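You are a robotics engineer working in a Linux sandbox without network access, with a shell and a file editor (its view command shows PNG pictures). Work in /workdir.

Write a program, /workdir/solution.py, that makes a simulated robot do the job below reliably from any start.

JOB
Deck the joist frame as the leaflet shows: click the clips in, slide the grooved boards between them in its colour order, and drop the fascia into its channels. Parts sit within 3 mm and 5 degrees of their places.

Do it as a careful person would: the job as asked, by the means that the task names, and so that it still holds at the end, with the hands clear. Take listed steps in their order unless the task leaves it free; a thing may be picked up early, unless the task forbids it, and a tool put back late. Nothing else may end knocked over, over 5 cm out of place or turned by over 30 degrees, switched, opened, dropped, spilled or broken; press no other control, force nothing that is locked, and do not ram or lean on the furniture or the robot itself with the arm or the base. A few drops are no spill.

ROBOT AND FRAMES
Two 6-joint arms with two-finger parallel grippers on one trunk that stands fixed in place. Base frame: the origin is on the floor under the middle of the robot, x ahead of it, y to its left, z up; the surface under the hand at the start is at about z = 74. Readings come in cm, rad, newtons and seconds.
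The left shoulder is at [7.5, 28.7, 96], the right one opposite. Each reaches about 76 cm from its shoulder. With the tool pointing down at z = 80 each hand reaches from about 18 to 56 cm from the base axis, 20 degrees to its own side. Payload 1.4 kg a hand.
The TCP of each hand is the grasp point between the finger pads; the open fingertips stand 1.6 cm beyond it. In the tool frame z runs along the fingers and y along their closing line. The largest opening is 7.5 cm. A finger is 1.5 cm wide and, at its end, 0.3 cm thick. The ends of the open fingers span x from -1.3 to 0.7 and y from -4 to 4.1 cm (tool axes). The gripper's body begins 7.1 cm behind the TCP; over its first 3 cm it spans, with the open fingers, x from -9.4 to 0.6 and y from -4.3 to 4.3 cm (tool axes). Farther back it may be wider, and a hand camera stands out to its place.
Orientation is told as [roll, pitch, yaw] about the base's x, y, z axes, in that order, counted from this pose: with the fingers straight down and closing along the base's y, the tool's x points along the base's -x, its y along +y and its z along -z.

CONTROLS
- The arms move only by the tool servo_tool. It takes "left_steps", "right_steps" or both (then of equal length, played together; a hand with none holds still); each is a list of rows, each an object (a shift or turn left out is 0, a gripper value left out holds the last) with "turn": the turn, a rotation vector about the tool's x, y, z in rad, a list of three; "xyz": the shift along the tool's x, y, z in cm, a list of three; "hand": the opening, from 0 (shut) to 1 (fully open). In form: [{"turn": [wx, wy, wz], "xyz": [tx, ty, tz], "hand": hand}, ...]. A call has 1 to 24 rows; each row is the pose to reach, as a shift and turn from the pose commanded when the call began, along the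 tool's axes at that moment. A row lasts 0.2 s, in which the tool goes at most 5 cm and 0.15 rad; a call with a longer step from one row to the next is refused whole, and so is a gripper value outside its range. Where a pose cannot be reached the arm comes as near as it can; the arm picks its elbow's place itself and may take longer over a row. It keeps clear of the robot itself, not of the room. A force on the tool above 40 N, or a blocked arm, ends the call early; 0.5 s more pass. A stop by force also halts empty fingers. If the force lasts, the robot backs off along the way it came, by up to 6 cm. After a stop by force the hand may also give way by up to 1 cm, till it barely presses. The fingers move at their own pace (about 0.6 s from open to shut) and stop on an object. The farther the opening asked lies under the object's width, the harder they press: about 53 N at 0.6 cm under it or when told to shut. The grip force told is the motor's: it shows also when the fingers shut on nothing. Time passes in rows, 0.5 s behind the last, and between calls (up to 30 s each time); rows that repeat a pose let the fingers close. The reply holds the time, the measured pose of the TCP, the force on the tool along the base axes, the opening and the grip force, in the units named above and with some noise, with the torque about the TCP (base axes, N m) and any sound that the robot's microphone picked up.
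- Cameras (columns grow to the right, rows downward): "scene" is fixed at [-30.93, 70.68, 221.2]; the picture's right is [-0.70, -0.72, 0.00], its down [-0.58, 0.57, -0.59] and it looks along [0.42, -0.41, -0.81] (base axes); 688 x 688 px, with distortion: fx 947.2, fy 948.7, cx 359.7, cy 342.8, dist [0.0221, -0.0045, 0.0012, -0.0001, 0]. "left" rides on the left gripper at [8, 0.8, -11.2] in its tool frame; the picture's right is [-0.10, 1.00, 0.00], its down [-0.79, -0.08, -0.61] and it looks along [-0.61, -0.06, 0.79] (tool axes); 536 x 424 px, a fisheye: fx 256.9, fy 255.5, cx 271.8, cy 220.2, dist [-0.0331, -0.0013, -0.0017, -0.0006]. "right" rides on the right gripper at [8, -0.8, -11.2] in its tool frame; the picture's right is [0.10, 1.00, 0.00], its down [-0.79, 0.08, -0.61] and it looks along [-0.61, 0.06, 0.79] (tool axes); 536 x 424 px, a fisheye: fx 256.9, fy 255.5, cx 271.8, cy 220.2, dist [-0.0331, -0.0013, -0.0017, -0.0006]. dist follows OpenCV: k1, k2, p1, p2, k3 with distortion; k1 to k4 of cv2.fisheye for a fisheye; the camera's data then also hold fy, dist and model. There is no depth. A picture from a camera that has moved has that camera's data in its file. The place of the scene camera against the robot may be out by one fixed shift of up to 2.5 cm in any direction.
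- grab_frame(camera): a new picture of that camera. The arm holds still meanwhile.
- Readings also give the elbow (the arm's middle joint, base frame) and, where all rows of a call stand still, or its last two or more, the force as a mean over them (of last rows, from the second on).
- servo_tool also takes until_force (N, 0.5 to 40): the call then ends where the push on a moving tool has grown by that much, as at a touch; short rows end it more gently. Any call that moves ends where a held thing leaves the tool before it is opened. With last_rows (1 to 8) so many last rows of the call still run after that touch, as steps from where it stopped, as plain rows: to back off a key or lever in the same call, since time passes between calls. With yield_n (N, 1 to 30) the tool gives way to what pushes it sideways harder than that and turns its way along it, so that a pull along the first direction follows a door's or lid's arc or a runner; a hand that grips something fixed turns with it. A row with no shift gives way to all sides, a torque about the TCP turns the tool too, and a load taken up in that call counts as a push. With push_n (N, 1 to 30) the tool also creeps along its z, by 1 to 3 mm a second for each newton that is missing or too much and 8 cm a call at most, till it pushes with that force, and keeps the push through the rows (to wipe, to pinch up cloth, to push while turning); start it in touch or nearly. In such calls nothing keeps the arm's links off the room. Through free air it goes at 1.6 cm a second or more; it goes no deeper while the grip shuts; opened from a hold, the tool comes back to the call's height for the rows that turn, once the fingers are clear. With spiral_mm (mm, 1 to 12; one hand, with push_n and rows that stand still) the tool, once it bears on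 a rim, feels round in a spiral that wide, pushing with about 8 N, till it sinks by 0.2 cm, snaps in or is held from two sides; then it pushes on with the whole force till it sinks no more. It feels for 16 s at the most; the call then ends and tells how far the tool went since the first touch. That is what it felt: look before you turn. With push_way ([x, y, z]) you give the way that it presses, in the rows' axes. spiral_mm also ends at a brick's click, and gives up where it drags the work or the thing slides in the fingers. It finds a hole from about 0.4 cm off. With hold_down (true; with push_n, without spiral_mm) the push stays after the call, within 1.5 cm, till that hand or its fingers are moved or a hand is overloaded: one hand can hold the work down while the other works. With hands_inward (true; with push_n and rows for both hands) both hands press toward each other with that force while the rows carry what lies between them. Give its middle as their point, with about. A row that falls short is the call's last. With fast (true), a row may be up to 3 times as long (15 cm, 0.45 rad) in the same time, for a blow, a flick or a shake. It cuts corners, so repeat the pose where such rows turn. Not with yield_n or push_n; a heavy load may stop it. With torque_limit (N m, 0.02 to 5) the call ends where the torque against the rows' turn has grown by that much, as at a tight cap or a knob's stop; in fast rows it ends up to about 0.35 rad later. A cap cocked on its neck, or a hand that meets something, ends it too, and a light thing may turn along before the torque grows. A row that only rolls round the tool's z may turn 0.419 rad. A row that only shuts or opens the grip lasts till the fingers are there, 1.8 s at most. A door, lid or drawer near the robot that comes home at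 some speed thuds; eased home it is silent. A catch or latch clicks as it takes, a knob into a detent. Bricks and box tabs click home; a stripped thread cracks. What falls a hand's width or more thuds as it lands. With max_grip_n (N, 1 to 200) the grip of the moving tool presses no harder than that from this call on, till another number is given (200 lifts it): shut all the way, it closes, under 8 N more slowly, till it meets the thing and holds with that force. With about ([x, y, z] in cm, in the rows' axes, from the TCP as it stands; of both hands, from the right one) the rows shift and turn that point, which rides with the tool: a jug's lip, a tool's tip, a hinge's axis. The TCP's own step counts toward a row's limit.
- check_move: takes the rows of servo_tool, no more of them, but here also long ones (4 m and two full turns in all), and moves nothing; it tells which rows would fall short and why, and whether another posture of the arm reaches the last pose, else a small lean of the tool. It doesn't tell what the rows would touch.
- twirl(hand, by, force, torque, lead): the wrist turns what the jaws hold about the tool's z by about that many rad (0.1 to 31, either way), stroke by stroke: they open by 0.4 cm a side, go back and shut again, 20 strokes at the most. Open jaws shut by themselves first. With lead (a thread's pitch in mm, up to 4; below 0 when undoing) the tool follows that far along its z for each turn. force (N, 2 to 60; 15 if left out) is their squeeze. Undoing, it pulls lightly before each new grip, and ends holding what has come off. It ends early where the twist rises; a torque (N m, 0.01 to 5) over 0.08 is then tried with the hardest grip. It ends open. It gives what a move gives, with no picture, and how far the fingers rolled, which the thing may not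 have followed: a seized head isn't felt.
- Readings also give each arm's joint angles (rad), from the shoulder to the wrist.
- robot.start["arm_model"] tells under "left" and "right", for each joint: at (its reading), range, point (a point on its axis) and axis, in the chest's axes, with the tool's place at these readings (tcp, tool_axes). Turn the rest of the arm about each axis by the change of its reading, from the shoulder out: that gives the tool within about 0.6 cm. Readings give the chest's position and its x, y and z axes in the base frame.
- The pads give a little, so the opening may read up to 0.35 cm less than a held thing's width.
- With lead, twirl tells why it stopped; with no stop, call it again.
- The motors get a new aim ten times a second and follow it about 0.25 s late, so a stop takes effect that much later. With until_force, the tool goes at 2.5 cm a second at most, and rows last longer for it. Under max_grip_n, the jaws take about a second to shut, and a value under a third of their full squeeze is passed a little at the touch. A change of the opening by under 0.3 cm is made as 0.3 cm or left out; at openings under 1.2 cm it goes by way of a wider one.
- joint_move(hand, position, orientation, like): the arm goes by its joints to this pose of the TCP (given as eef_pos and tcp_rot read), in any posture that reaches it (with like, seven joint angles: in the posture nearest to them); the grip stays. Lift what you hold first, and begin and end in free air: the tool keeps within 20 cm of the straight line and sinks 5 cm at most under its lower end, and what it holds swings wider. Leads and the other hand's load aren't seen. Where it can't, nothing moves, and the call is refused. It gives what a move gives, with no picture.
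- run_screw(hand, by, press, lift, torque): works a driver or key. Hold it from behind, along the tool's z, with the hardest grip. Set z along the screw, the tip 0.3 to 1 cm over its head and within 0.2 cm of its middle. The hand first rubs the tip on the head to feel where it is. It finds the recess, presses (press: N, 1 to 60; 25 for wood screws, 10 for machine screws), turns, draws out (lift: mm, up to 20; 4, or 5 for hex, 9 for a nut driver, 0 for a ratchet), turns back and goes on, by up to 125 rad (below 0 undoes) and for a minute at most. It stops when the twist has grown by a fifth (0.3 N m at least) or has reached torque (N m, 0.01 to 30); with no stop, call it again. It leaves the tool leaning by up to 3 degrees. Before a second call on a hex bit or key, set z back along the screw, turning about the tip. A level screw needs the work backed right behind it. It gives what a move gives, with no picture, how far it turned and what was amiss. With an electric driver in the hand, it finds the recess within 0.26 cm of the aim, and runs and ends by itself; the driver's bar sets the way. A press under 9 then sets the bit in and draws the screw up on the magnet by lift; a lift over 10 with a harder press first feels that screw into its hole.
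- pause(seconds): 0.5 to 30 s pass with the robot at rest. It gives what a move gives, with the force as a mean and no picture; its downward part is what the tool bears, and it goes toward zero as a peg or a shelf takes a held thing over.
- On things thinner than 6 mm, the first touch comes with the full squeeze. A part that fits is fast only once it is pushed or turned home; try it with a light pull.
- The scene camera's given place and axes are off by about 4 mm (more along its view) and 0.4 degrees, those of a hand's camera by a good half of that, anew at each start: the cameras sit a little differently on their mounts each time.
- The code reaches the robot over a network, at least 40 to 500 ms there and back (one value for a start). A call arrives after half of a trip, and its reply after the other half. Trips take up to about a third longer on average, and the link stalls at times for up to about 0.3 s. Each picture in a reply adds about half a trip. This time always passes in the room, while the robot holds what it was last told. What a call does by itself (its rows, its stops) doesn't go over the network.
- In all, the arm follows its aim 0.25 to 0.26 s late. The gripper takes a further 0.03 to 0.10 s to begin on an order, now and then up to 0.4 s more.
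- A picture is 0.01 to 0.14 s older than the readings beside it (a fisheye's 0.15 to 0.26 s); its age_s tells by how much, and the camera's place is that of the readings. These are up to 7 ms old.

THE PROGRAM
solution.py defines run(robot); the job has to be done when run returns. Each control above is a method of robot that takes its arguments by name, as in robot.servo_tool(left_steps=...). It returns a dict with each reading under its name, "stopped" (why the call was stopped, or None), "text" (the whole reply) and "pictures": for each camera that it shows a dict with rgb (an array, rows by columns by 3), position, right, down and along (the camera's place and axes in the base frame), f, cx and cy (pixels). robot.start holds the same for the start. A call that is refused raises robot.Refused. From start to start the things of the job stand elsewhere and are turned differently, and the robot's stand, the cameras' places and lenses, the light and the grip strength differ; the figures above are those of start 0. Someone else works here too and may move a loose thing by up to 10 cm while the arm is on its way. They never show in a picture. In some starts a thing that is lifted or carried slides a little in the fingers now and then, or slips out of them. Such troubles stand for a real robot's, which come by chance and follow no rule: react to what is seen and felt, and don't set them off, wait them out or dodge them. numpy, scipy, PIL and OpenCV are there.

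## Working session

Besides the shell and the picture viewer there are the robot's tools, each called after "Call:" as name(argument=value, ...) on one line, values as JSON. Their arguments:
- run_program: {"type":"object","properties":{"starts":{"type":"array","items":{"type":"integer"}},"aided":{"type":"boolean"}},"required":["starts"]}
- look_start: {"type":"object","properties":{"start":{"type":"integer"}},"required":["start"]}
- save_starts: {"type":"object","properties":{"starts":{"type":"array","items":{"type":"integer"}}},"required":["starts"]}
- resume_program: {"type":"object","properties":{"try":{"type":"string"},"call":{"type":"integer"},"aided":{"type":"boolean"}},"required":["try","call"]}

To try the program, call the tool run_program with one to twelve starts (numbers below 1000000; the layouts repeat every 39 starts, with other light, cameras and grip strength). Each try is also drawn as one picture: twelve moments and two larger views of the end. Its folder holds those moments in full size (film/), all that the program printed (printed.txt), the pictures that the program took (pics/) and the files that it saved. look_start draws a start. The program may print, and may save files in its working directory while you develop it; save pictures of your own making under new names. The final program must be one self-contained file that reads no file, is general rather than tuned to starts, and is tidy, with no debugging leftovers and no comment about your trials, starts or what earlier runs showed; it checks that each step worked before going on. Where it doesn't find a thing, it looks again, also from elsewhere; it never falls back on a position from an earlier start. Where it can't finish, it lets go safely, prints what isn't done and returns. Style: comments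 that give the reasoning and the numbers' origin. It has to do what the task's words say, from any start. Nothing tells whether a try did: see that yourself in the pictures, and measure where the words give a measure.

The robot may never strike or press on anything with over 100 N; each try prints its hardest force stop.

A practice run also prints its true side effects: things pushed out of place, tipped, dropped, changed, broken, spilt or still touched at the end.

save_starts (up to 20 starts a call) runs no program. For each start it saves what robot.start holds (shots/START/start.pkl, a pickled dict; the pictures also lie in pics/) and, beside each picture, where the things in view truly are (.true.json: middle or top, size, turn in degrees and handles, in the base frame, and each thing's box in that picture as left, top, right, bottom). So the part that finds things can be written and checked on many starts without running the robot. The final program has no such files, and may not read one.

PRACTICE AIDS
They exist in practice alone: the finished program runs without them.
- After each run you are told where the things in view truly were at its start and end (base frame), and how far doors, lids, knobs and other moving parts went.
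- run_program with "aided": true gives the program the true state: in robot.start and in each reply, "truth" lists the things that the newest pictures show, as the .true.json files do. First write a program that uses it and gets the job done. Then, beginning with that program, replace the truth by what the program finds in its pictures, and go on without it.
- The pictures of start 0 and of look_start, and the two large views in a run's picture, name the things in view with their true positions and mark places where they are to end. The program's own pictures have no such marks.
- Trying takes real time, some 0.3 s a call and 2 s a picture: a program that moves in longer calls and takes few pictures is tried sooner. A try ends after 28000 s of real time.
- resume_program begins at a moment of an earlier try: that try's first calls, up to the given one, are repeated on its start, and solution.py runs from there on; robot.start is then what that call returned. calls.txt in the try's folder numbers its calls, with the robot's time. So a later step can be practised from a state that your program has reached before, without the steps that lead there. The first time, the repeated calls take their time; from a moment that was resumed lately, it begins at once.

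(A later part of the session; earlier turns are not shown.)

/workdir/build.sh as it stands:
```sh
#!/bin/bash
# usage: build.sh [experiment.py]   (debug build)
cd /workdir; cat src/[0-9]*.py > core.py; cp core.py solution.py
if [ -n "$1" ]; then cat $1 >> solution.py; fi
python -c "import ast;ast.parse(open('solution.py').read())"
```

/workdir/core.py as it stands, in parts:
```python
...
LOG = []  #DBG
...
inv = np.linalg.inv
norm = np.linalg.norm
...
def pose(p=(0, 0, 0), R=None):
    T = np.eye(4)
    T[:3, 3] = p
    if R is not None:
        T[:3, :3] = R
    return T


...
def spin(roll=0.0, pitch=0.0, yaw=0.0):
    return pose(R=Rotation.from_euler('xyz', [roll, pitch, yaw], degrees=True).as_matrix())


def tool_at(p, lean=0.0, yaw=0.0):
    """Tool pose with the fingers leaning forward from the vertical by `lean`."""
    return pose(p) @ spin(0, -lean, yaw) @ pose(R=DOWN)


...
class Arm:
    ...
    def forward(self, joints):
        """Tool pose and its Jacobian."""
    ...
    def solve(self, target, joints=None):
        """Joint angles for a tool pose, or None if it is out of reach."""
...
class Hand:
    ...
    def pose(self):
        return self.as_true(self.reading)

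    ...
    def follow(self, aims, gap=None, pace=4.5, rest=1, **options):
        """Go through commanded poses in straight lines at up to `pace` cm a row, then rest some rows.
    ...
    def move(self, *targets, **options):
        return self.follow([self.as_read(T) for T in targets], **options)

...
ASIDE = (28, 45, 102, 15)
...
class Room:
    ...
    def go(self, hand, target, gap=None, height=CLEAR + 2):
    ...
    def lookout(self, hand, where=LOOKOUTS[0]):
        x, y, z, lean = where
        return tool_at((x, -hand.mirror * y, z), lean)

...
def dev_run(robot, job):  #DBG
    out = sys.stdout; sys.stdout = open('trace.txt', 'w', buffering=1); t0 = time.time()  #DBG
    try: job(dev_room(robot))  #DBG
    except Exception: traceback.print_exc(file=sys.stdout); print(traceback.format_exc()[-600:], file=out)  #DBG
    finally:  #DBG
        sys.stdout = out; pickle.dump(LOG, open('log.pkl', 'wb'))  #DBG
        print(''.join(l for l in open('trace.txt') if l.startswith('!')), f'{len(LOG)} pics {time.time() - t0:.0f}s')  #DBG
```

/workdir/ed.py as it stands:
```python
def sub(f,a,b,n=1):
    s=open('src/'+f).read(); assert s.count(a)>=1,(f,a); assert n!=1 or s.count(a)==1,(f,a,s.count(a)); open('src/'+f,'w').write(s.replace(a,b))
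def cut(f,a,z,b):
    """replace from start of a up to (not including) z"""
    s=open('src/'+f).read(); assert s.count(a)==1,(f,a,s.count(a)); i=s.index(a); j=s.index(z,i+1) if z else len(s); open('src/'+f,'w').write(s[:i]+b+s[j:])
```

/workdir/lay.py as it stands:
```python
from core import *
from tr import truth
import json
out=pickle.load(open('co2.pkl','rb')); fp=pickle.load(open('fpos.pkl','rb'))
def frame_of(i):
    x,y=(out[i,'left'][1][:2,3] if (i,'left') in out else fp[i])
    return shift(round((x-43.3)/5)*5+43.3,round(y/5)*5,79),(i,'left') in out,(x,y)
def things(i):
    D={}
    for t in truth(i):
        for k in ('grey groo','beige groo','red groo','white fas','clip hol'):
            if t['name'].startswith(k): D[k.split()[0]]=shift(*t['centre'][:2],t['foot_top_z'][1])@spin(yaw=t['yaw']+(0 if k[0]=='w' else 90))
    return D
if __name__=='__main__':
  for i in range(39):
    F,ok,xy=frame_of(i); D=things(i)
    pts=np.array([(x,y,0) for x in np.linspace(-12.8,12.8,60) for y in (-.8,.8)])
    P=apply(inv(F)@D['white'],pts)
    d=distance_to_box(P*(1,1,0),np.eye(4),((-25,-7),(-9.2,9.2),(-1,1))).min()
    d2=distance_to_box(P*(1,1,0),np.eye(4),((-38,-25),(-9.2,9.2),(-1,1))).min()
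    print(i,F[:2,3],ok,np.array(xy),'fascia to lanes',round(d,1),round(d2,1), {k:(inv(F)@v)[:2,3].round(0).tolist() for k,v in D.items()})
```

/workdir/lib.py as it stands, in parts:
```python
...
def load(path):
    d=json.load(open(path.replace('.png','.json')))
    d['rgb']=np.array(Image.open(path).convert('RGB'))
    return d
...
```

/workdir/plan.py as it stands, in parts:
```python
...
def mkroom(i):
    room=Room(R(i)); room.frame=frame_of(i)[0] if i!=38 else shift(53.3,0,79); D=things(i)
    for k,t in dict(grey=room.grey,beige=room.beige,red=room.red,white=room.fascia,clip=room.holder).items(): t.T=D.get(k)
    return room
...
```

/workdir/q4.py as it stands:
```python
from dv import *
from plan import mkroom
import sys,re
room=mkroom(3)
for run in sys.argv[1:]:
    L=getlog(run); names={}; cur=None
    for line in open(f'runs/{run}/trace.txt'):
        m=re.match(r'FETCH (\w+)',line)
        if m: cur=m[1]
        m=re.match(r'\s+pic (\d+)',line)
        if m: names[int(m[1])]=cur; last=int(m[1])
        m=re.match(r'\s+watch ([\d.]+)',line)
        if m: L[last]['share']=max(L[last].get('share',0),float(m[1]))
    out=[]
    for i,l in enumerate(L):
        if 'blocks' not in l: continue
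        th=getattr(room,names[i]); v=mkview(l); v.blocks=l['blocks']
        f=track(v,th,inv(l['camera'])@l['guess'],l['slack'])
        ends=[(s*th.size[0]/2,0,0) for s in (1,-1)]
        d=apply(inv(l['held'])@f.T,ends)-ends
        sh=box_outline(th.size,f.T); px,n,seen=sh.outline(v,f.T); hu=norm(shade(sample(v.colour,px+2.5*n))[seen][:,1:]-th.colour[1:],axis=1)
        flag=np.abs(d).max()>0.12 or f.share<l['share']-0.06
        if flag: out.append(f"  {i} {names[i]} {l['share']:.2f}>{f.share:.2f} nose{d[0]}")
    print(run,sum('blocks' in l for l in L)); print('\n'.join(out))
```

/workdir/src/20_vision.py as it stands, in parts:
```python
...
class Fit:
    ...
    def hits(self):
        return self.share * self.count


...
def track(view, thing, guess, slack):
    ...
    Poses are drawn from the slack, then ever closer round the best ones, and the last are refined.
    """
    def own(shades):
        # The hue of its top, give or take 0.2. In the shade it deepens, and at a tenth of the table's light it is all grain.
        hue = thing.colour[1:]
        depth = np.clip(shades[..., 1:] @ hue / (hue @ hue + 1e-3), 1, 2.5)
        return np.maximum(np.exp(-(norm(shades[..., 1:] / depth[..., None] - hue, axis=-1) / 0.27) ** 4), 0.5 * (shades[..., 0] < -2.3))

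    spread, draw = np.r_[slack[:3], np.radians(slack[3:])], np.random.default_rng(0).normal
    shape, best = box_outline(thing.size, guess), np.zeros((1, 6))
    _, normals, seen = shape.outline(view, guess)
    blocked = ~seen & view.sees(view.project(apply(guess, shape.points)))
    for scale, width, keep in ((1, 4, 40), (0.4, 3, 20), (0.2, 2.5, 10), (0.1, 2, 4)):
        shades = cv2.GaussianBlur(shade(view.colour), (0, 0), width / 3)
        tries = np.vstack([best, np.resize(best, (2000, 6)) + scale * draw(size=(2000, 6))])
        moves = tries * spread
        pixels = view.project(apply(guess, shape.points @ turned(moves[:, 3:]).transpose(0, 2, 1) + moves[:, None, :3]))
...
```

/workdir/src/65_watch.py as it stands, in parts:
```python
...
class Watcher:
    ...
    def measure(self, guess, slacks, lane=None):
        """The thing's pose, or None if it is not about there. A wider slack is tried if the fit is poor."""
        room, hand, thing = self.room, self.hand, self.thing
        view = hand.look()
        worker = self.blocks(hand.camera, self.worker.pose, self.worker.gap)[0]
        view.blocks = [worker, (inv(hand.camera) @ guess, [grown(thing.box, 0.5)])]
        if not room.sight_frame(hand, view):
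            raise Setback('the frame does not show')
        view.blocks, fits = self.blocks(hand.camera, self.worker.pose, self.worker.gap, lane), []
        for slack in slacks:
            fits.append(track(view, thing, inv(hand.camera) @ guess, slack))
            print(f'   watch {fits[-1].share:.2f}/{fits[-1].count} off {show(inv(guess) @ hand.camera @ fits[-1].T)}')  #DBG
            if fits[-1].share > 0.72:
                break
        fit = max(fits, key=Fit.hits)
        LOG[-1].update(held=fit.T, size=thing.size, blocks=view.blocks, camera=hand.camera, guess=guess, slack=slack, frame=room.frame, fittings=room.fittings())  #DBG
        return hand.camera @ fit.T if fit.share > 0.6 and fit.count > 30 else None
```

```bash
cd /workdir && python - <<'E'
from ed import *
cut('20_vision.py',"        # The hue of its top, give","    spread, draw",'''        # The hue of its top, give or take 0.2. On its sides that deepens, and the wood's glow makes it yellower.
        off = shades[..., 1:] - np.clip(shades[..., 1:], thing.colour[1:], 2.5 * thing.colour[1:] + (0, 0.5))
        return np.exp(-(norm(off, axis=-1) / 0.27) ** 4)

''')
cut('65_watch.py','''            if fits[-1].share > 0.72:''',"        LOG[-1]",'''        # Each wider slack has to explain the picture clearly better.
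        fit = fits[np.argmax([fit.hits() * 0.93 ** k for k, fit in enumerate(fits)])]
''')
sub('65_watch.py',"or None if it is not about there. A wider slack is tried if the fit is poor.","or None if it is not about there.")
E
cat > x9.py <<'E'
def job(room):
    L,R=room.hands
    room.go(L,room.lookout(L,ASIDE)); h=R; out=[]
    for x,y,lean in ((40,-8,30),(42,5,45),(34,-14,10)):
        room.go(h,tool_at((x,y,80),lean),0.0); h.move(tool_at((x,y,76),lean),pace=1); base=h.aim
        for d in ((0,0,-2),(0,0,-4),(0.8,0,-4),(-0.8,0,-4),(0,1,-4),(0,-1,-4),(0,0,-4),(0,0,-2),(0,0,2)):
            for rot in ((0,0,0),(3,0,0),(0,4,0),(0,0,4)) if d==(0,0,-4) else ((0,0,0),):
                a=pose(base[:3,3]+d,(spin(*rot)@base)[:3,:3]); h.follow([a],pace=1,rest=4)
                out.append(dict(aim=a,reading=h.reading,q=h.joints,F=h.force,M=np.array(h.reply['right_wrist_torque']),stopped=h.reply['stopped']))
    pickle.dump((out,h.robot.start['arm_model']),open('probe.pkl','wb'))
def run(robot): dev_run(robot,job)
E
./build.sh x9.py; python q4.py 027_start37 027_start14 027_start15 | grep -v "^  7[3-9] red 0.[78].>0.[89]"
```

```text
027_start37 26
  60 beige 0.82>0.87 nose[-0.01 -0.53  0.48]
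  79 red 0.86>0.63 nose[ 0.84 -0.24  0.24]
  80 red 0.81>0.84 nose[-1.   -0.04  0.03]
  81 red 0.80>0.62 nose[-0.59 -0.21  0.18]
  82 red 0.52>0.78 nose[-1.81  0.06  2.66]
027_start14 30
  78 red 0.90>0.83 nose[-0.   -0.03  0.02]
027_start15 49
```

Call:
run_program(starts=[11], aided=true)

```text
start 11: the program ran to its end; ended at 119 s after 52 calls; force stops 0; side effects: none; picture: runs/028_start11/film.png
truly, at the start (base frame, cm): grey grooved board middle [63.3, 19.1, 75.2], turned -89.0 degrees; beige grooved board middle [62.1, 28.2, 75.2], turned -77.0 degrees; red grooved board middle [40.1, 16.9, 75.2], turned 21.0 degrees; white fascia board middle [38.4, -32.1, 77.7], turned -67.0 degrees; black deck clip middle [51.4, -29.6, 76.6], turned -88.0 degrees; black deck clip middle [51.5, -33.4, 76.6], turned -88.0 degrees; black deck clip middle [51.6, -37.2, 76.6], turned -88.0 degrees; black deck clip middle [51.7, -41.0, 76.6], turned -88.0 degrees; black deck clip middle [56.4, -29.5, 76.6], turned -88.0 degrees; black deck clip middle [56.5, -33.3, 76.6], turned -88.0 degrees; black deck clip middle [56.6, -37.1, 76.6], turned -88.0 degrees; black deck clip middle [56.7, -40.9, 76.6], turned -88.0 degrees; folded blue t-shirt middle [49.8, -70.2, 77.1], turned -89.0 degrees; folded blue t-shirt middle [50.1, -69.8, 75.0], turned -91.0 degrees
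truly, at the end (base frame, cm): grey grooved board middle [63.3, 19.1, 75.2], turned -89.0 degrees; beige grooved board middle [62.1, 28.2, 75.2], turned -77.0 degrees; red grooved board middle [40.1, 16.9, 75.2], turned 21.0 degrees; white fascia board middle [38.4, -32.1, 77.7], turned -67.0 degrees; black deck clip middle [51.4, -29.6, 76.6], turned -88.0 degrees; black deck clip middle [51.5, -33.4, 76.6], turned -88.0 degrees; black deck clip middle [51.6, -37.2, 76.6], turned -88.0 degrees; black deck clip middle [51.7, -41.0, 76.6], turned -88.0 degrees; black deck clip middle [56.4, -29.5, 76.6], turned -88.0 degrees; black deck clip middle [56.5, -33.3, 76.6], turned -88.0 degrees; black deck clip middle [56.6, -37.1, 76.6], turned -88.0 degrees; black deck clip middle [56.7, -40.9, 76.6], turned -88.0 degrees; clip holder middle [54.0, -35.2, 75.0], turned -88.0 degrees; orange border piece middle [52.2, 43.9, 75.1], turned -1.0 degrees; brown border piece middle [52.2, 50.5, 75.1], turned 1.0 degrees; brown border piece middle [52.2, 57.1, 75.1], turned 1.0 degrees
 0 pics 88s
```

```bash
cd /workdir && cat > q6.py <<'E'
from plan import *
out,_=pickle.load(open('runs/028_start11/probe.pkl','rb')); A=mkroom(11).right.arm
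X=[];Y=[]
for o in out:
    Tq,J=A.forward(o['q']); fix=inv(o['reading'])@Tq   # model error
    qc=A.solve(o['aim']@fix,o['q']); tau=J.T@np.r_[o['F']/100,o['M']]
    X.append(o['q']-qc); Y.append(tau)
X=np.array(X);Y=np.array(Y)
for j in range(6):
    k,c=np.polyfit(X[:,j],Y[:,j],1); print(j,round(k,1),round(c,2),'res',np.std(Y[:,j]-k*X[:,j]-c).round(2),'range',Y[:,j].min().round(2),Y[:,j].max().round(2))
print(np.array([o['F'] for o in out])[[1,16,31]],np.abs([o['F'] for o in out]).max())
E
python q6.py
```

```text
0 69.5 0.07 res 0.27 range -0.94 2.3
1 75.3 -0.17 res 0.5 range -8.12 0.51
2 62.2 -0.31 res 0.33 range -3.23 0.57
3 10.1 0.09 res 0.26 range -0.28 2.07
4 9.9 0.03 res 0.19 range -0.43 1.01
5 8.6 -0.02 res 0.06 range -0.34 0.08
[[-10.7  -5.2  25. ]
 [ -9.4  -6.7  16.6]
 [ -7.5  -3.6  29.8]] 29.8
```

```bash
cd /workdir && for r in 027_start14 027_start15; do echo $r; awk '/^FETCH fascia/{f=1} f&&/^  fascia \[/{print} f&&/n=24/{print "   rock",$0} f&&/^POST/{p=1} p&&/frame [01]/{printf "%s ",$2} /is not home/{exit}' runs/$r/trace.txt | sed -e 's/ \+/ /g' -e 's/\[ /[/g' -e 's/ \]/]/g' -e 's/miss.*//' -e 's/gap.*//' | sed -E 's/^([01]\.[0-9]+\/[0-9]+ )+([01]\.[0-9]+\/[0-9]+ )/\2/' | cut -c1-110; done
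```

```text
027_start14
0.97/63 fascia [-9.75 -0.04 1.65] [-0.01 -0.03 0.26] 
0.97/67 fascia [-9.64 -0.07 -0.88] [0.79 -1.23 0.45] 
1.00/59 fascia [-9.92 -0.04 2.04] [-0.17 -0.05 0.18] 
1.00/67 fascia [-9.67 0.05 -0.72] [-0.01 -0.84 0.11] 
 rock r t=582.8 n=24 at [34.4 6.21 84.24] lag [-0.07 -0.34 -0.49] F [2.5 1. -1.6] 
0.99/67 fascia [-9.05 -0.16 -2.35] [-0.83 -0.02 -0.02] 
0.98/88 fascia [-9.11 -0.16 -5.07] [-0.19 -1.65 0.62] 
027_start15
0.91/57 fascia [-9.77 0.23 1.88] [0.01 -0.42 0.31] 
0.90/72 fascia [-9.62 -0.07 -0.21] [0.15 -0.75 0.23] 
 rock r t=594.6 n=24 at [34.05 -3.88 85.2] lag [-0.08 0.43 -0.12] F [1.2 1. 0.6] 
0.94/62 fascia [-8.89 0.77 -1.73] [1.71 -0.78 0.21] 
0.89/55 fascia [-9.79 0.09 2.26] [-0.03 -0.52 0.25] 
0.93/73 fascia [-9.83 0.14 -0.33] [0.02 -0.83 0.1] 
 rock r t=609.7 n=24 at [34.08 -4.5 84.55] lag [-0.33 0.02 -0.62] F [1.4 0.5 -1.6] 
0.91/70 fascia [-8.88 -0.13 -2.53] [-0.21 -0.75 0.31] 
0.91/55 fascia [-9.72 -0.03 2.42] [-0.14 -0.32 0.3] 
0.92/73 fascia [-9.73 -0.02 -0.28] [0.26 -0.91 0.41] 
 rock r t=624.2 n=24 at [33.95 -4.36 84.56] lag [-0.15 -0.15 -0.59] F [0.3 0.7 -0.3] 
0.91/70 fascia [-8.96 -0.09 -2.32] [-0.84 -0.78 -0.01] 
0.91/57 fascia [-9.86 0.12 2.13] [0.16 -0.11 -0.02] 
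0.94/72 fascia [-9.59 0.03 -0.29] [0.34 -0.44 -0.07] 
 rock r t=639.4 n=24 at [33.93 -4.62 85.26] lag [-0.2 -0.15 0.11] F [1.2 2. 3.4] 
0.96/74 fascia [-9.14 -0.29 -1.47] [-0.63 -0.44 -0.48] 
0.88/84 fascia [-9.08 -0.75 -3.2] [-9.5 -1.46 0.29] 
```

```bash
cd /workdir && ls && wc -l src/*.py && cat build.sh && cat x8.py && cat src/10_geom.py src/40_hand.py
```

```text
ba.pkl
ba.py
base0.py
build.sh
ch.py
cl.py
co.pkl
co.py
co2.pkl
co2.py
co3.py
co4.py
core.py
ctx.sh
distr.py
dv.py
ed.py
edge.py
f0.py
f1.py
f2.py
f3.py
fing.py
fing2.py
fpos.pkl
g1.py
g2.py
g3.py
g4.py
hull.py
k1.py
kin.py
last.sh
lay.py
lib.py
m0.py
pf.py
pics
plan.py
plan2.py
q1.py
q2.py
q3.py
q4.py
q5.py
q6.py
r1.py
re1.py
runs
shots
solution.py
src
st.py
start0
t1.py
t2.py
t3.py
t4.py
t5.py
tr.py
v
vw.py
w1.py
w2.py
white.pkl
x3.py
x4.py
x5.py
x6.py
x7.py
x8.py
x9.py
   97 src/10_geom.py
  336 src/20_vision.py
  157 src/30_parts.py
  256 src/40_hand.py
  253 src/50_room.py
  184 src/60_clips.py
   83 src/65_watch.py
  166 src/70_porter.py
  178 src/75_boards.py
   94 src/80_fascia.py
   35 src/85_job.py
   37 src/89_dev.py
 1876 total
#!/bin/bash
# usage: build.sh [experiment.py]   (debug build)
cd /workdir; cat src/[0-9]*.py > core.py; cp core.py solution.py
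if [ -n "$1" ]; then cat $1 >> solution.py; fi
python -c "import ast;ast.parse(open('solution.py').read())"
def run(robot): dev_run(robot,work)
import functools
import itertools

import cv2
import numpy as np
from scipy.spatial.transform import Rotation
import pickle  #DBG
np.set_printoptions(linewidth=200, suppress=True, precision=2)  #DBG
LOG = []  #DBG

# ---------------------------------------------------------------------------
# Poses: 4x4 matrices, lengths in cm, angles in degrees unless said otherwise
# ---------------------------------------------------------------------------

inv = np.linalg.inv
norm = np.linalg.norm
DOWN = np.diag([-1.0, 1.0, -1.0])  # tool axes at roll = pitch = yaw = 0


class Setback(Exception):
    """A step did not work; the text says what was seen."""


class Slip(Setback):
    """A held thing has left the fingers."""


def pose(p=(0, 0, 0), R=None):
    T = np.eye(4)
    T[:3, 3] = p
    if R is not None:
        T[:3, :3] = R
    return T


def shift(x=0.0, y=0.0, z=0.0):
    return pose((x, y, z))


def spin(roll=0.0, pitch=0.0, yaw=0.0):
    return pose(R=Rotation.from_euler('xyz', [roll, pitch, yaw], degrees=True).as_matrix())


def tool_at(p, lean=0.0, yaw=0.0):
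    """Tool pose with the fingers leaning forward from the vertical by `lean`."""
    return pose(p) @ spin(0, -lean, yaw) @ pose(R=DOWN)


def turned(rotvec):
    return Rotation.from_rotvec(rotvec).as_matrix()


def rotvec(R):
    return Rotation.from_matrix(R[:3, :3]).as_rotvec()


def apply(T, points):
    return np.asarray(points, float) @ T[:3, :3].T + T[:3, 3]


def between(A, B, part):
    return pose(A[:3, 3] + part * (B - A)[:3, 3], turned(part * rotvec(B[:3, :3] @ A[:3, :3].T)) @ A[:3, :3])


def heading(T):
    return np.degrees(np.arctan2(T[1, 0], T[0, 0]))


def tilt(T):
    return np.degrees(np.arccos(np.clip(T[2, 2], -1, 1)))


def corners(box):
    return np.array([(x, y, z) for x in box[0] for y in box[1] for z in box[2]], float)


def grown(box, margin):
    return np.array(box, float) + (-margin, margin)


def levelled(camera, seen, height):
    """The camera's true pose, given a thing that it has `seen` and that lies level at this height."""
    up = camera[:3, :3] @ seen[:3, 2]
    axis = np.cross(up, (0, 0, 1))
    camera = pose(camera[:3, 3], turned(axis / (norm(axis) + 1e-12) * np.arccos(min(up[2], 1))) @ camera[:3, :3])
    return shift(z=height - (camera @ seen)[2, 3]) @ camera


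def distance_to_box(points, T, box):
    local, (low, high) = apply(inv(T), points), np.array(box, float).T
    return norm(np.maximum(np.maximum(low - local, local - high), 0), axis=-1)


def show(T):  #DBG
    return f"{T[:3, 3]} {Rotation.from_matrix(T[:3, :3]).as_euler('xyz', degrees=True)}"  #DBG


# ---------------------------------------------------------------------------
# Arms and hands
# ---------------------------------------------------------------------------

JOINTS = [0, 1, 3, 4, 5, 6]  # the third of the seven readings is a dummy
PLAY = np.array([0.012, 0.0, 0.025, 0.025, 0.025, 0.025])  # rad: a little over twice what friction holds each joint back


def camera_pose(picture):
    axes = np.array([picture[name] for name in ('right', 'down', 'along')]).T
    return pose(picture['position'], turned(rotvec(axes)))


class Arm:
    """The arm's kinematics, from the model that the robot gives at the start."""

    def __init__(self, start, side):
        model = start['arm_model'][side]
        chest = pose(start['chest position'], np.array(start['chest axes']).T)
        self.home = np.array(model['at'])[JOINTS]
        self.axes = np.array(model['axis'])[JOINTS] @ chest[:3, :3].T
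        self.axes /= norm(self.axes, axis=1, keepdims=True)
        self.pivots = apply(chest, np.array(model['point'])[JOINTS])
        self.limits = np.array(model['range'])[JOINTS].T
        self.tool = chest @ pose(model['tcp'], turned(rotvec(np.array(model['tool_axes']).T)))

    def forward(self, joints):
        """Tool pose and its Jacobian."""
        T, axes, pivots = np.eye(4), [], []
        for axis, pivot, R in zip(self.axes, self.pivots, turned(self.axes * (joints - self.home)[:, None])):
            axes.append(T[:3, :3] @ axis)
            pivots.append(apply(T, pivot))
            T = T @ pose(pivot - R @ pivot, R)
        T = T @ self.tool
        return T, np.vstack([np.cross(axes, T[:3, 3] - pivots).T, np.transpose(axes)])

    def solve(self, target, joints=None):
        """Joint angles for a tool pose, or None if it is out of reach."""
        joints = self.home if joints is None else joints
        scale = np.array([1, 1, 1, 20, 20, 20.0])  # a radian counts like the hand's length
        for _ in range(40):
            T, J = self.forward(joints)
            miss = np.r_[target[:3, 3] - T[:3, 3], rotvec(target[:3, :3] @ T[:3, :3].T)] * scale
            if norm(miss) < 0.005:
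                return joints
            J = J * scale[:, None]
            step = J.T @ np.linalg.solve(J @ J.T + 0.2 * np.eye(6), miss)
            joints = np.clip(joints + step * min(1, 0.4 / np.abs(step).max()), *self.limits)
        return None

    def allows(self, joints, elbow):
        """A solution with the elbow still bent by that much (rad) and no joint at its stop."""
        return joints is not None and joints[2] > elbow and \
            np.all(joints > self.limits[0] + 0.06) and np.all(joints < self.limits[1] - 0.06)


class Hand:
    """One hand. Poses given to it are true ones: `offset` and `twist` turn readings into them."""

    def __init__(self, robot, side):
        self.robot, self.side = robot, side
        self.mirror = 1 if side == 'right' else -1
        self.arm = Arm(robot.start, side)
        self.offset, self.twist = np.zeros(3), np.eye(3)
        self.table_colour = np.array([140.0, 128.0, 110.0])  # a first guess: the room's light is warm
        self.load = None  # the width of what it holds
        self.note(robot.start)
        self.aim = self.reading
        self.first_picture = robot.start['pictures'][side]
        self.mount = self.given_mount = inv(self.reading) @ camera_pose(self.first_picture)

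    def note(self, reply):
        R = Rotation.from_euler('xyz', reply[self.side + '_tcp_rot']).as_matrix() @ DOWN
        self.reading = pose(reply[self.side + '_eef_pos'], R)
        self.joints = np.array(reply[self.side + '_joint angles'])[JOINTS]
        self.force = np.array(reply[self.side + '_wrist_force'])
        self.gap = reply[self.side + '_finger_gap']
        self.reply = reply

    @property
    def pose(self):
        return self.as_true(self.reading)

    @property
    def camera(self):
        return self.pose @ self.mount

    def as_true(self, T):
        return pose(T[:3, 3] + self.offset, self.twist @ T[:3, :3])

    def as_read(self, T):
        return pose(T[:3, 3] - self.offset, self.twist.T @ T[:3, :3])

    def correct(self, true_camera, reading=None):
        """Take over where a picture showed the camera to be (at an earlier reading, if given)."""
        T, reading = true_camera @ inv(self.mount), self.reading if reading is None else reading
        self.offset = T[:3, 3] - reading[:3, 3]
        self.twist = turned(rotvec(T[:3, :3] @ reading[:3, :3].T))

    def reaches(self, T, elbow=0.45):
        return self.arm.allows(self.arm.solve(self.as_read(T)), elbow)

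    def strain(self, T):
        """What a pose costs: infinite out of reach, and something where the arm is stretched or its wrist wound up."""
        joints = self.arm.solve(self.as_read(T))
        if not self.arm.allows(joints, 0.45):
            return np.inf
        spare = min((joints - self.arm.limits[0]).min(), (self.arm.limits[1] - joints).min())
        return 6 * max(0, 1.0 - joints[2]) + 10 * max(0, 0.25 - spare)

    def drawn_in(self, T):
        """The pose, drawn towards the shoulder until the elbow is well bent."""
        inward = (self.arm.pivots[0] - T[:3, 3]) * (1, 1, 0)
        steps = (pose(inward / norm(inward) * step) @ T for step in range(8))
        return next((step for step in steps if self.reaches(step, 0.7)), T)

    def detour(self, start, end):
        """Poses to pass on the way, if a straight line would run a joint into its stop: those of a move by the joints."""
        first, last = (self.arm.solve(self.as_read(T)) for T in (start, end))
        joints, parts = first, np.arange(1, 6) / 6
        for part in parts:
            if joints is not None:
                joints = self.arm.solve(self.as_read(between(start, end, part)), joints)
                joints = joints if self.arm.allows(joints, 0.3) else None
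        if first is None or last is None or (joints is not None and np.abs(joints - last).max() < 1):
            return []
        vias = [self.as_true(self.arm.forward(first + part * (last - first))[0]) for part in parts]
        print('   DETOUR')  #DBG
        return [pose((*T[:2, 3], between(start, end, part)[2, 3]), T[:3, :3]) for T, part in zip(vias, parts)]

    def told(self, words):
        return words in self.reply['text']

    def send(self, aims, gap=None, **options):
        """One call through these commanded poses; tells whether it ran to its end."""
        rows = []
        for aim in aims:
            step = inv(self.aim) @ aim
            rows.append({'xyz': step[:3, 3].tolist(), 'turn': rotvec(step).tolist()})
            if gap is not None:
                rows[-1]['hand'] = gap / FULL_GAP
        self.note(self.robot.servo_tool(**{self.side + '_steps': rows}, **options))
        # A call that is cut short leaves the command where the tool stands.
        whole = not self.reply['stopped'] and not self.told('out of reach') and not self.told('now the measured')
        self.aim = aims[-1] if whole else self.reading
        extra = [t for t in self.reply['text'].split('\n') if not t.startswith(('left_', 'right_', 'time_s', 'chest', 'left joints', 'right joints'))]  #DBG
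        print(f"   {self.side[0]} t={self.reply['time_s']} n={len(rows)} at {self.pose[:3, 3]} lag {self.reading[:3, 3] - aims[-1][:3, 3]} F {self.force} gap {self.gap}/{self.reply[self.side + '_gripper_force']:.0f} { {k: v for k, v in options.items() if k != 'push_way'} or ''} {extra or ''}")  #DBG
        if self.told('heard') and not self.told('heard: snap'): print('!', self.reply['time_s'], [t for t in extra if 'heard' in t])  #DBG
        if self.load and self.gap < 0.55 * self.load:
            self.load = None
            raise Slip(f'what the {self.side} hand held has slipped out')
        return whole

    def follow(self, aims, gap=None, pace=4.5, rest=1, **options):
        """Go through commanded poses in straight lines at up to `pace` cm a row, then rest some rows.

        The arms are springy and would swing on after a sudden stop, so each leg is eased in and out.
        """
        rows, last = [], self.aim
        for aim in aims:
            way, turn = aim[:3, 3] - last[:3, 3], rotvec(aim[:3, :3] @ last[:3, :3].T)
            count = int(np.ceil(np.pi / 2 * max(norm(way) / pace, norm(turn) / 0.14, 1e-6)))
            rows += [between(last, aim, part) for part in (1 - np.cos(np.pi * np.arange(1, count + 1) / count)) / 2]
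            last = aim
        rows += [last] * rest
        calls = np.array_split(np.arange(len(rows)), (len(rows) + 23) // 24)
        return all(self.send(rows[call[0]:call[-1] + 1], gap, **options) for call in calls)

    def move(self, *targets, **options):
        return self.follow([self.as_read(T) for T in targets], **options)

    def miss(self, target, point):
        """Shift and turn that would bring `point` (tool axes) to where it is with the tool at the target."""
        return ((target - self.pose) @ point)[:3, 3], rotvec(target[:3, :3] @ self.pose[:3, :3].T)

    def aimed_off(self, target, point, askew):
        """The command plus what the tool misses. A turn under `askew` (rad) would only be lost in the wrist's friction."""
        way, turn = self.miss(target, point)
        turn = turned(turn * (norm(turn) >= askew))
        return pose(self.aim[:3, 3] + way - (turn - np.eye(3)) @ self.pose[:3, :3] @ point[:3, 3], turn @ self.aim[:3, :3])

    def settle(self, target, within=0.1, tries=3, above=0.15, askew=0.015, point=shift()):
        """Joint friction leaves the tool some millimetres off its command, so aim off by what is missing.

        It is content with `point` `within` this distance sideways, up to `above` too high or low, and `askew`.
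        """
        for attempt in range(tries + 1):
            way, turn = self.miss(target, point)
            if norm(way[:2]) < within and abs(way[2]) < above and norm(turn) < askew:
                return True
            # Friction accounts for a centimetre; a tool that lags more is up against something.
            blocked = attempt and norm(self.aim[:3, 3] - self.reading[:3, 3]) > 1.8
            if attempt == tries or blocked or not self.follow([self.aimed_off(target, point, askew)], pace=1.5):
                return False

    def come_down(self, aim):
        """Reach a command from above, with each joint already turning the way that it turns to go further down.

        Friction then holds every joint back alike each time, and the tool goes on down without swerving.
        """
        joints = self.arm.solve(aim, self.joints)
        if joints is None:
            raise Setback(f'the {self.side} arm does not reach that far')
        rates = np.linalg.solve(self.arm.forward(joints)[1], (0, 0, -1, 0, 0, 0))
        run_up = shift(z=2.5) @ self.arm.forward(joints - np.where(rates > -0.001, PLAY, -PLAY))[0]
        self.follow([shift(z=1.5) @ self.aim, run_up, run_up, aim], pace=1.2, rest=2)

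    def slide(self, way, **options):
        """Shift the command by this much along the base's axes."""
        return self.follow([pose(way) @ self.aim], **options)

    def grip(self, gap):
        self.load = None
        self.send([self.aim] * 3, gap)

    def view(self, picture, gap):
        """A picture of this hand's camera with the hand's own parts masked."""
        view, to_camera = View(picture, self.table_colour), inv(self.mount)
        for side, lines in finger_lines(self.mirror, gap):
            for part in (slice(0, 2), slice(1, None)):
                view.cover(apply(to_camera, np.vstack([line[part] for line in lines])))
            root = ((-5, 0.6), side * (gap / 2 + np.array([0.25, 2.4])), (-7.5, -5))
            view.cover(apply(to_camera, corners(root)))
        # The rack and the body behind it, in slices, since the fisheye bends their edge.
        for y in np.arange(-4.8, 4, 1.6):
            view.cover(apply(to_camera, corners(((0, 0.7), (y, y + 1.6), (-14, -6.5)))))
        return view

    def look(self, masked=True):
        """A picture taken at rest: it is a quarter of a second old, so a swinging hand would be misplaced."""
        for _ in range(3):
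            picture = self.robot.grab_frame(camera=self.side)['pictures'][self.side]
            moved = norm((self.reading @ self.given_mount)[:3, 3] - picture['position'])
            if moved < 0.22:
                break
            print('   swinging', moved)  #DBG
            self.note(self.robot.pause(seconds=0.5))
        view = self.view(picture, self.gap) if masked else View(picture, self.table_colour)
        LOG.append(dict(side=self.side, picture=picture, reading=self.reading, pose=self.pose, mount=self.mount, white=self.table_colour, gap=self.gap, t=self.reply['time_s']))  #DBG
        print(f'   pic {len(LOG) - 1} {self.side}')  #DBG
        return view

    def calibrate(self):
        """The camera sits some 2 mm off its given place; its view of the open fingers tells how."""
        view = self.look(masked=False)
        # Turned about the camera, so that the slack stays a shift of 2 mm and a turn of 0.2 degrees.
        shape = finger_shape(self.mirror, self.gap)
        shape.points = shape.points - self.mount[:3, 3]
        to_eye = pose(self.mount[:3, 3])
        fit = search(view, shape, inv(self.mount) @ to_eye, (0.2, 0.2, 0.2, 0.2, 0.2, 0.2), radius=10)
        print('calib', self.side, fit.share, fit.count, show(to_eye @ inv(fit.T)))  #DBG
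        if fit.share > 0.6:
            self.mount = to_eye @ inv(fit.T)
        return fit.share > 0.6
```

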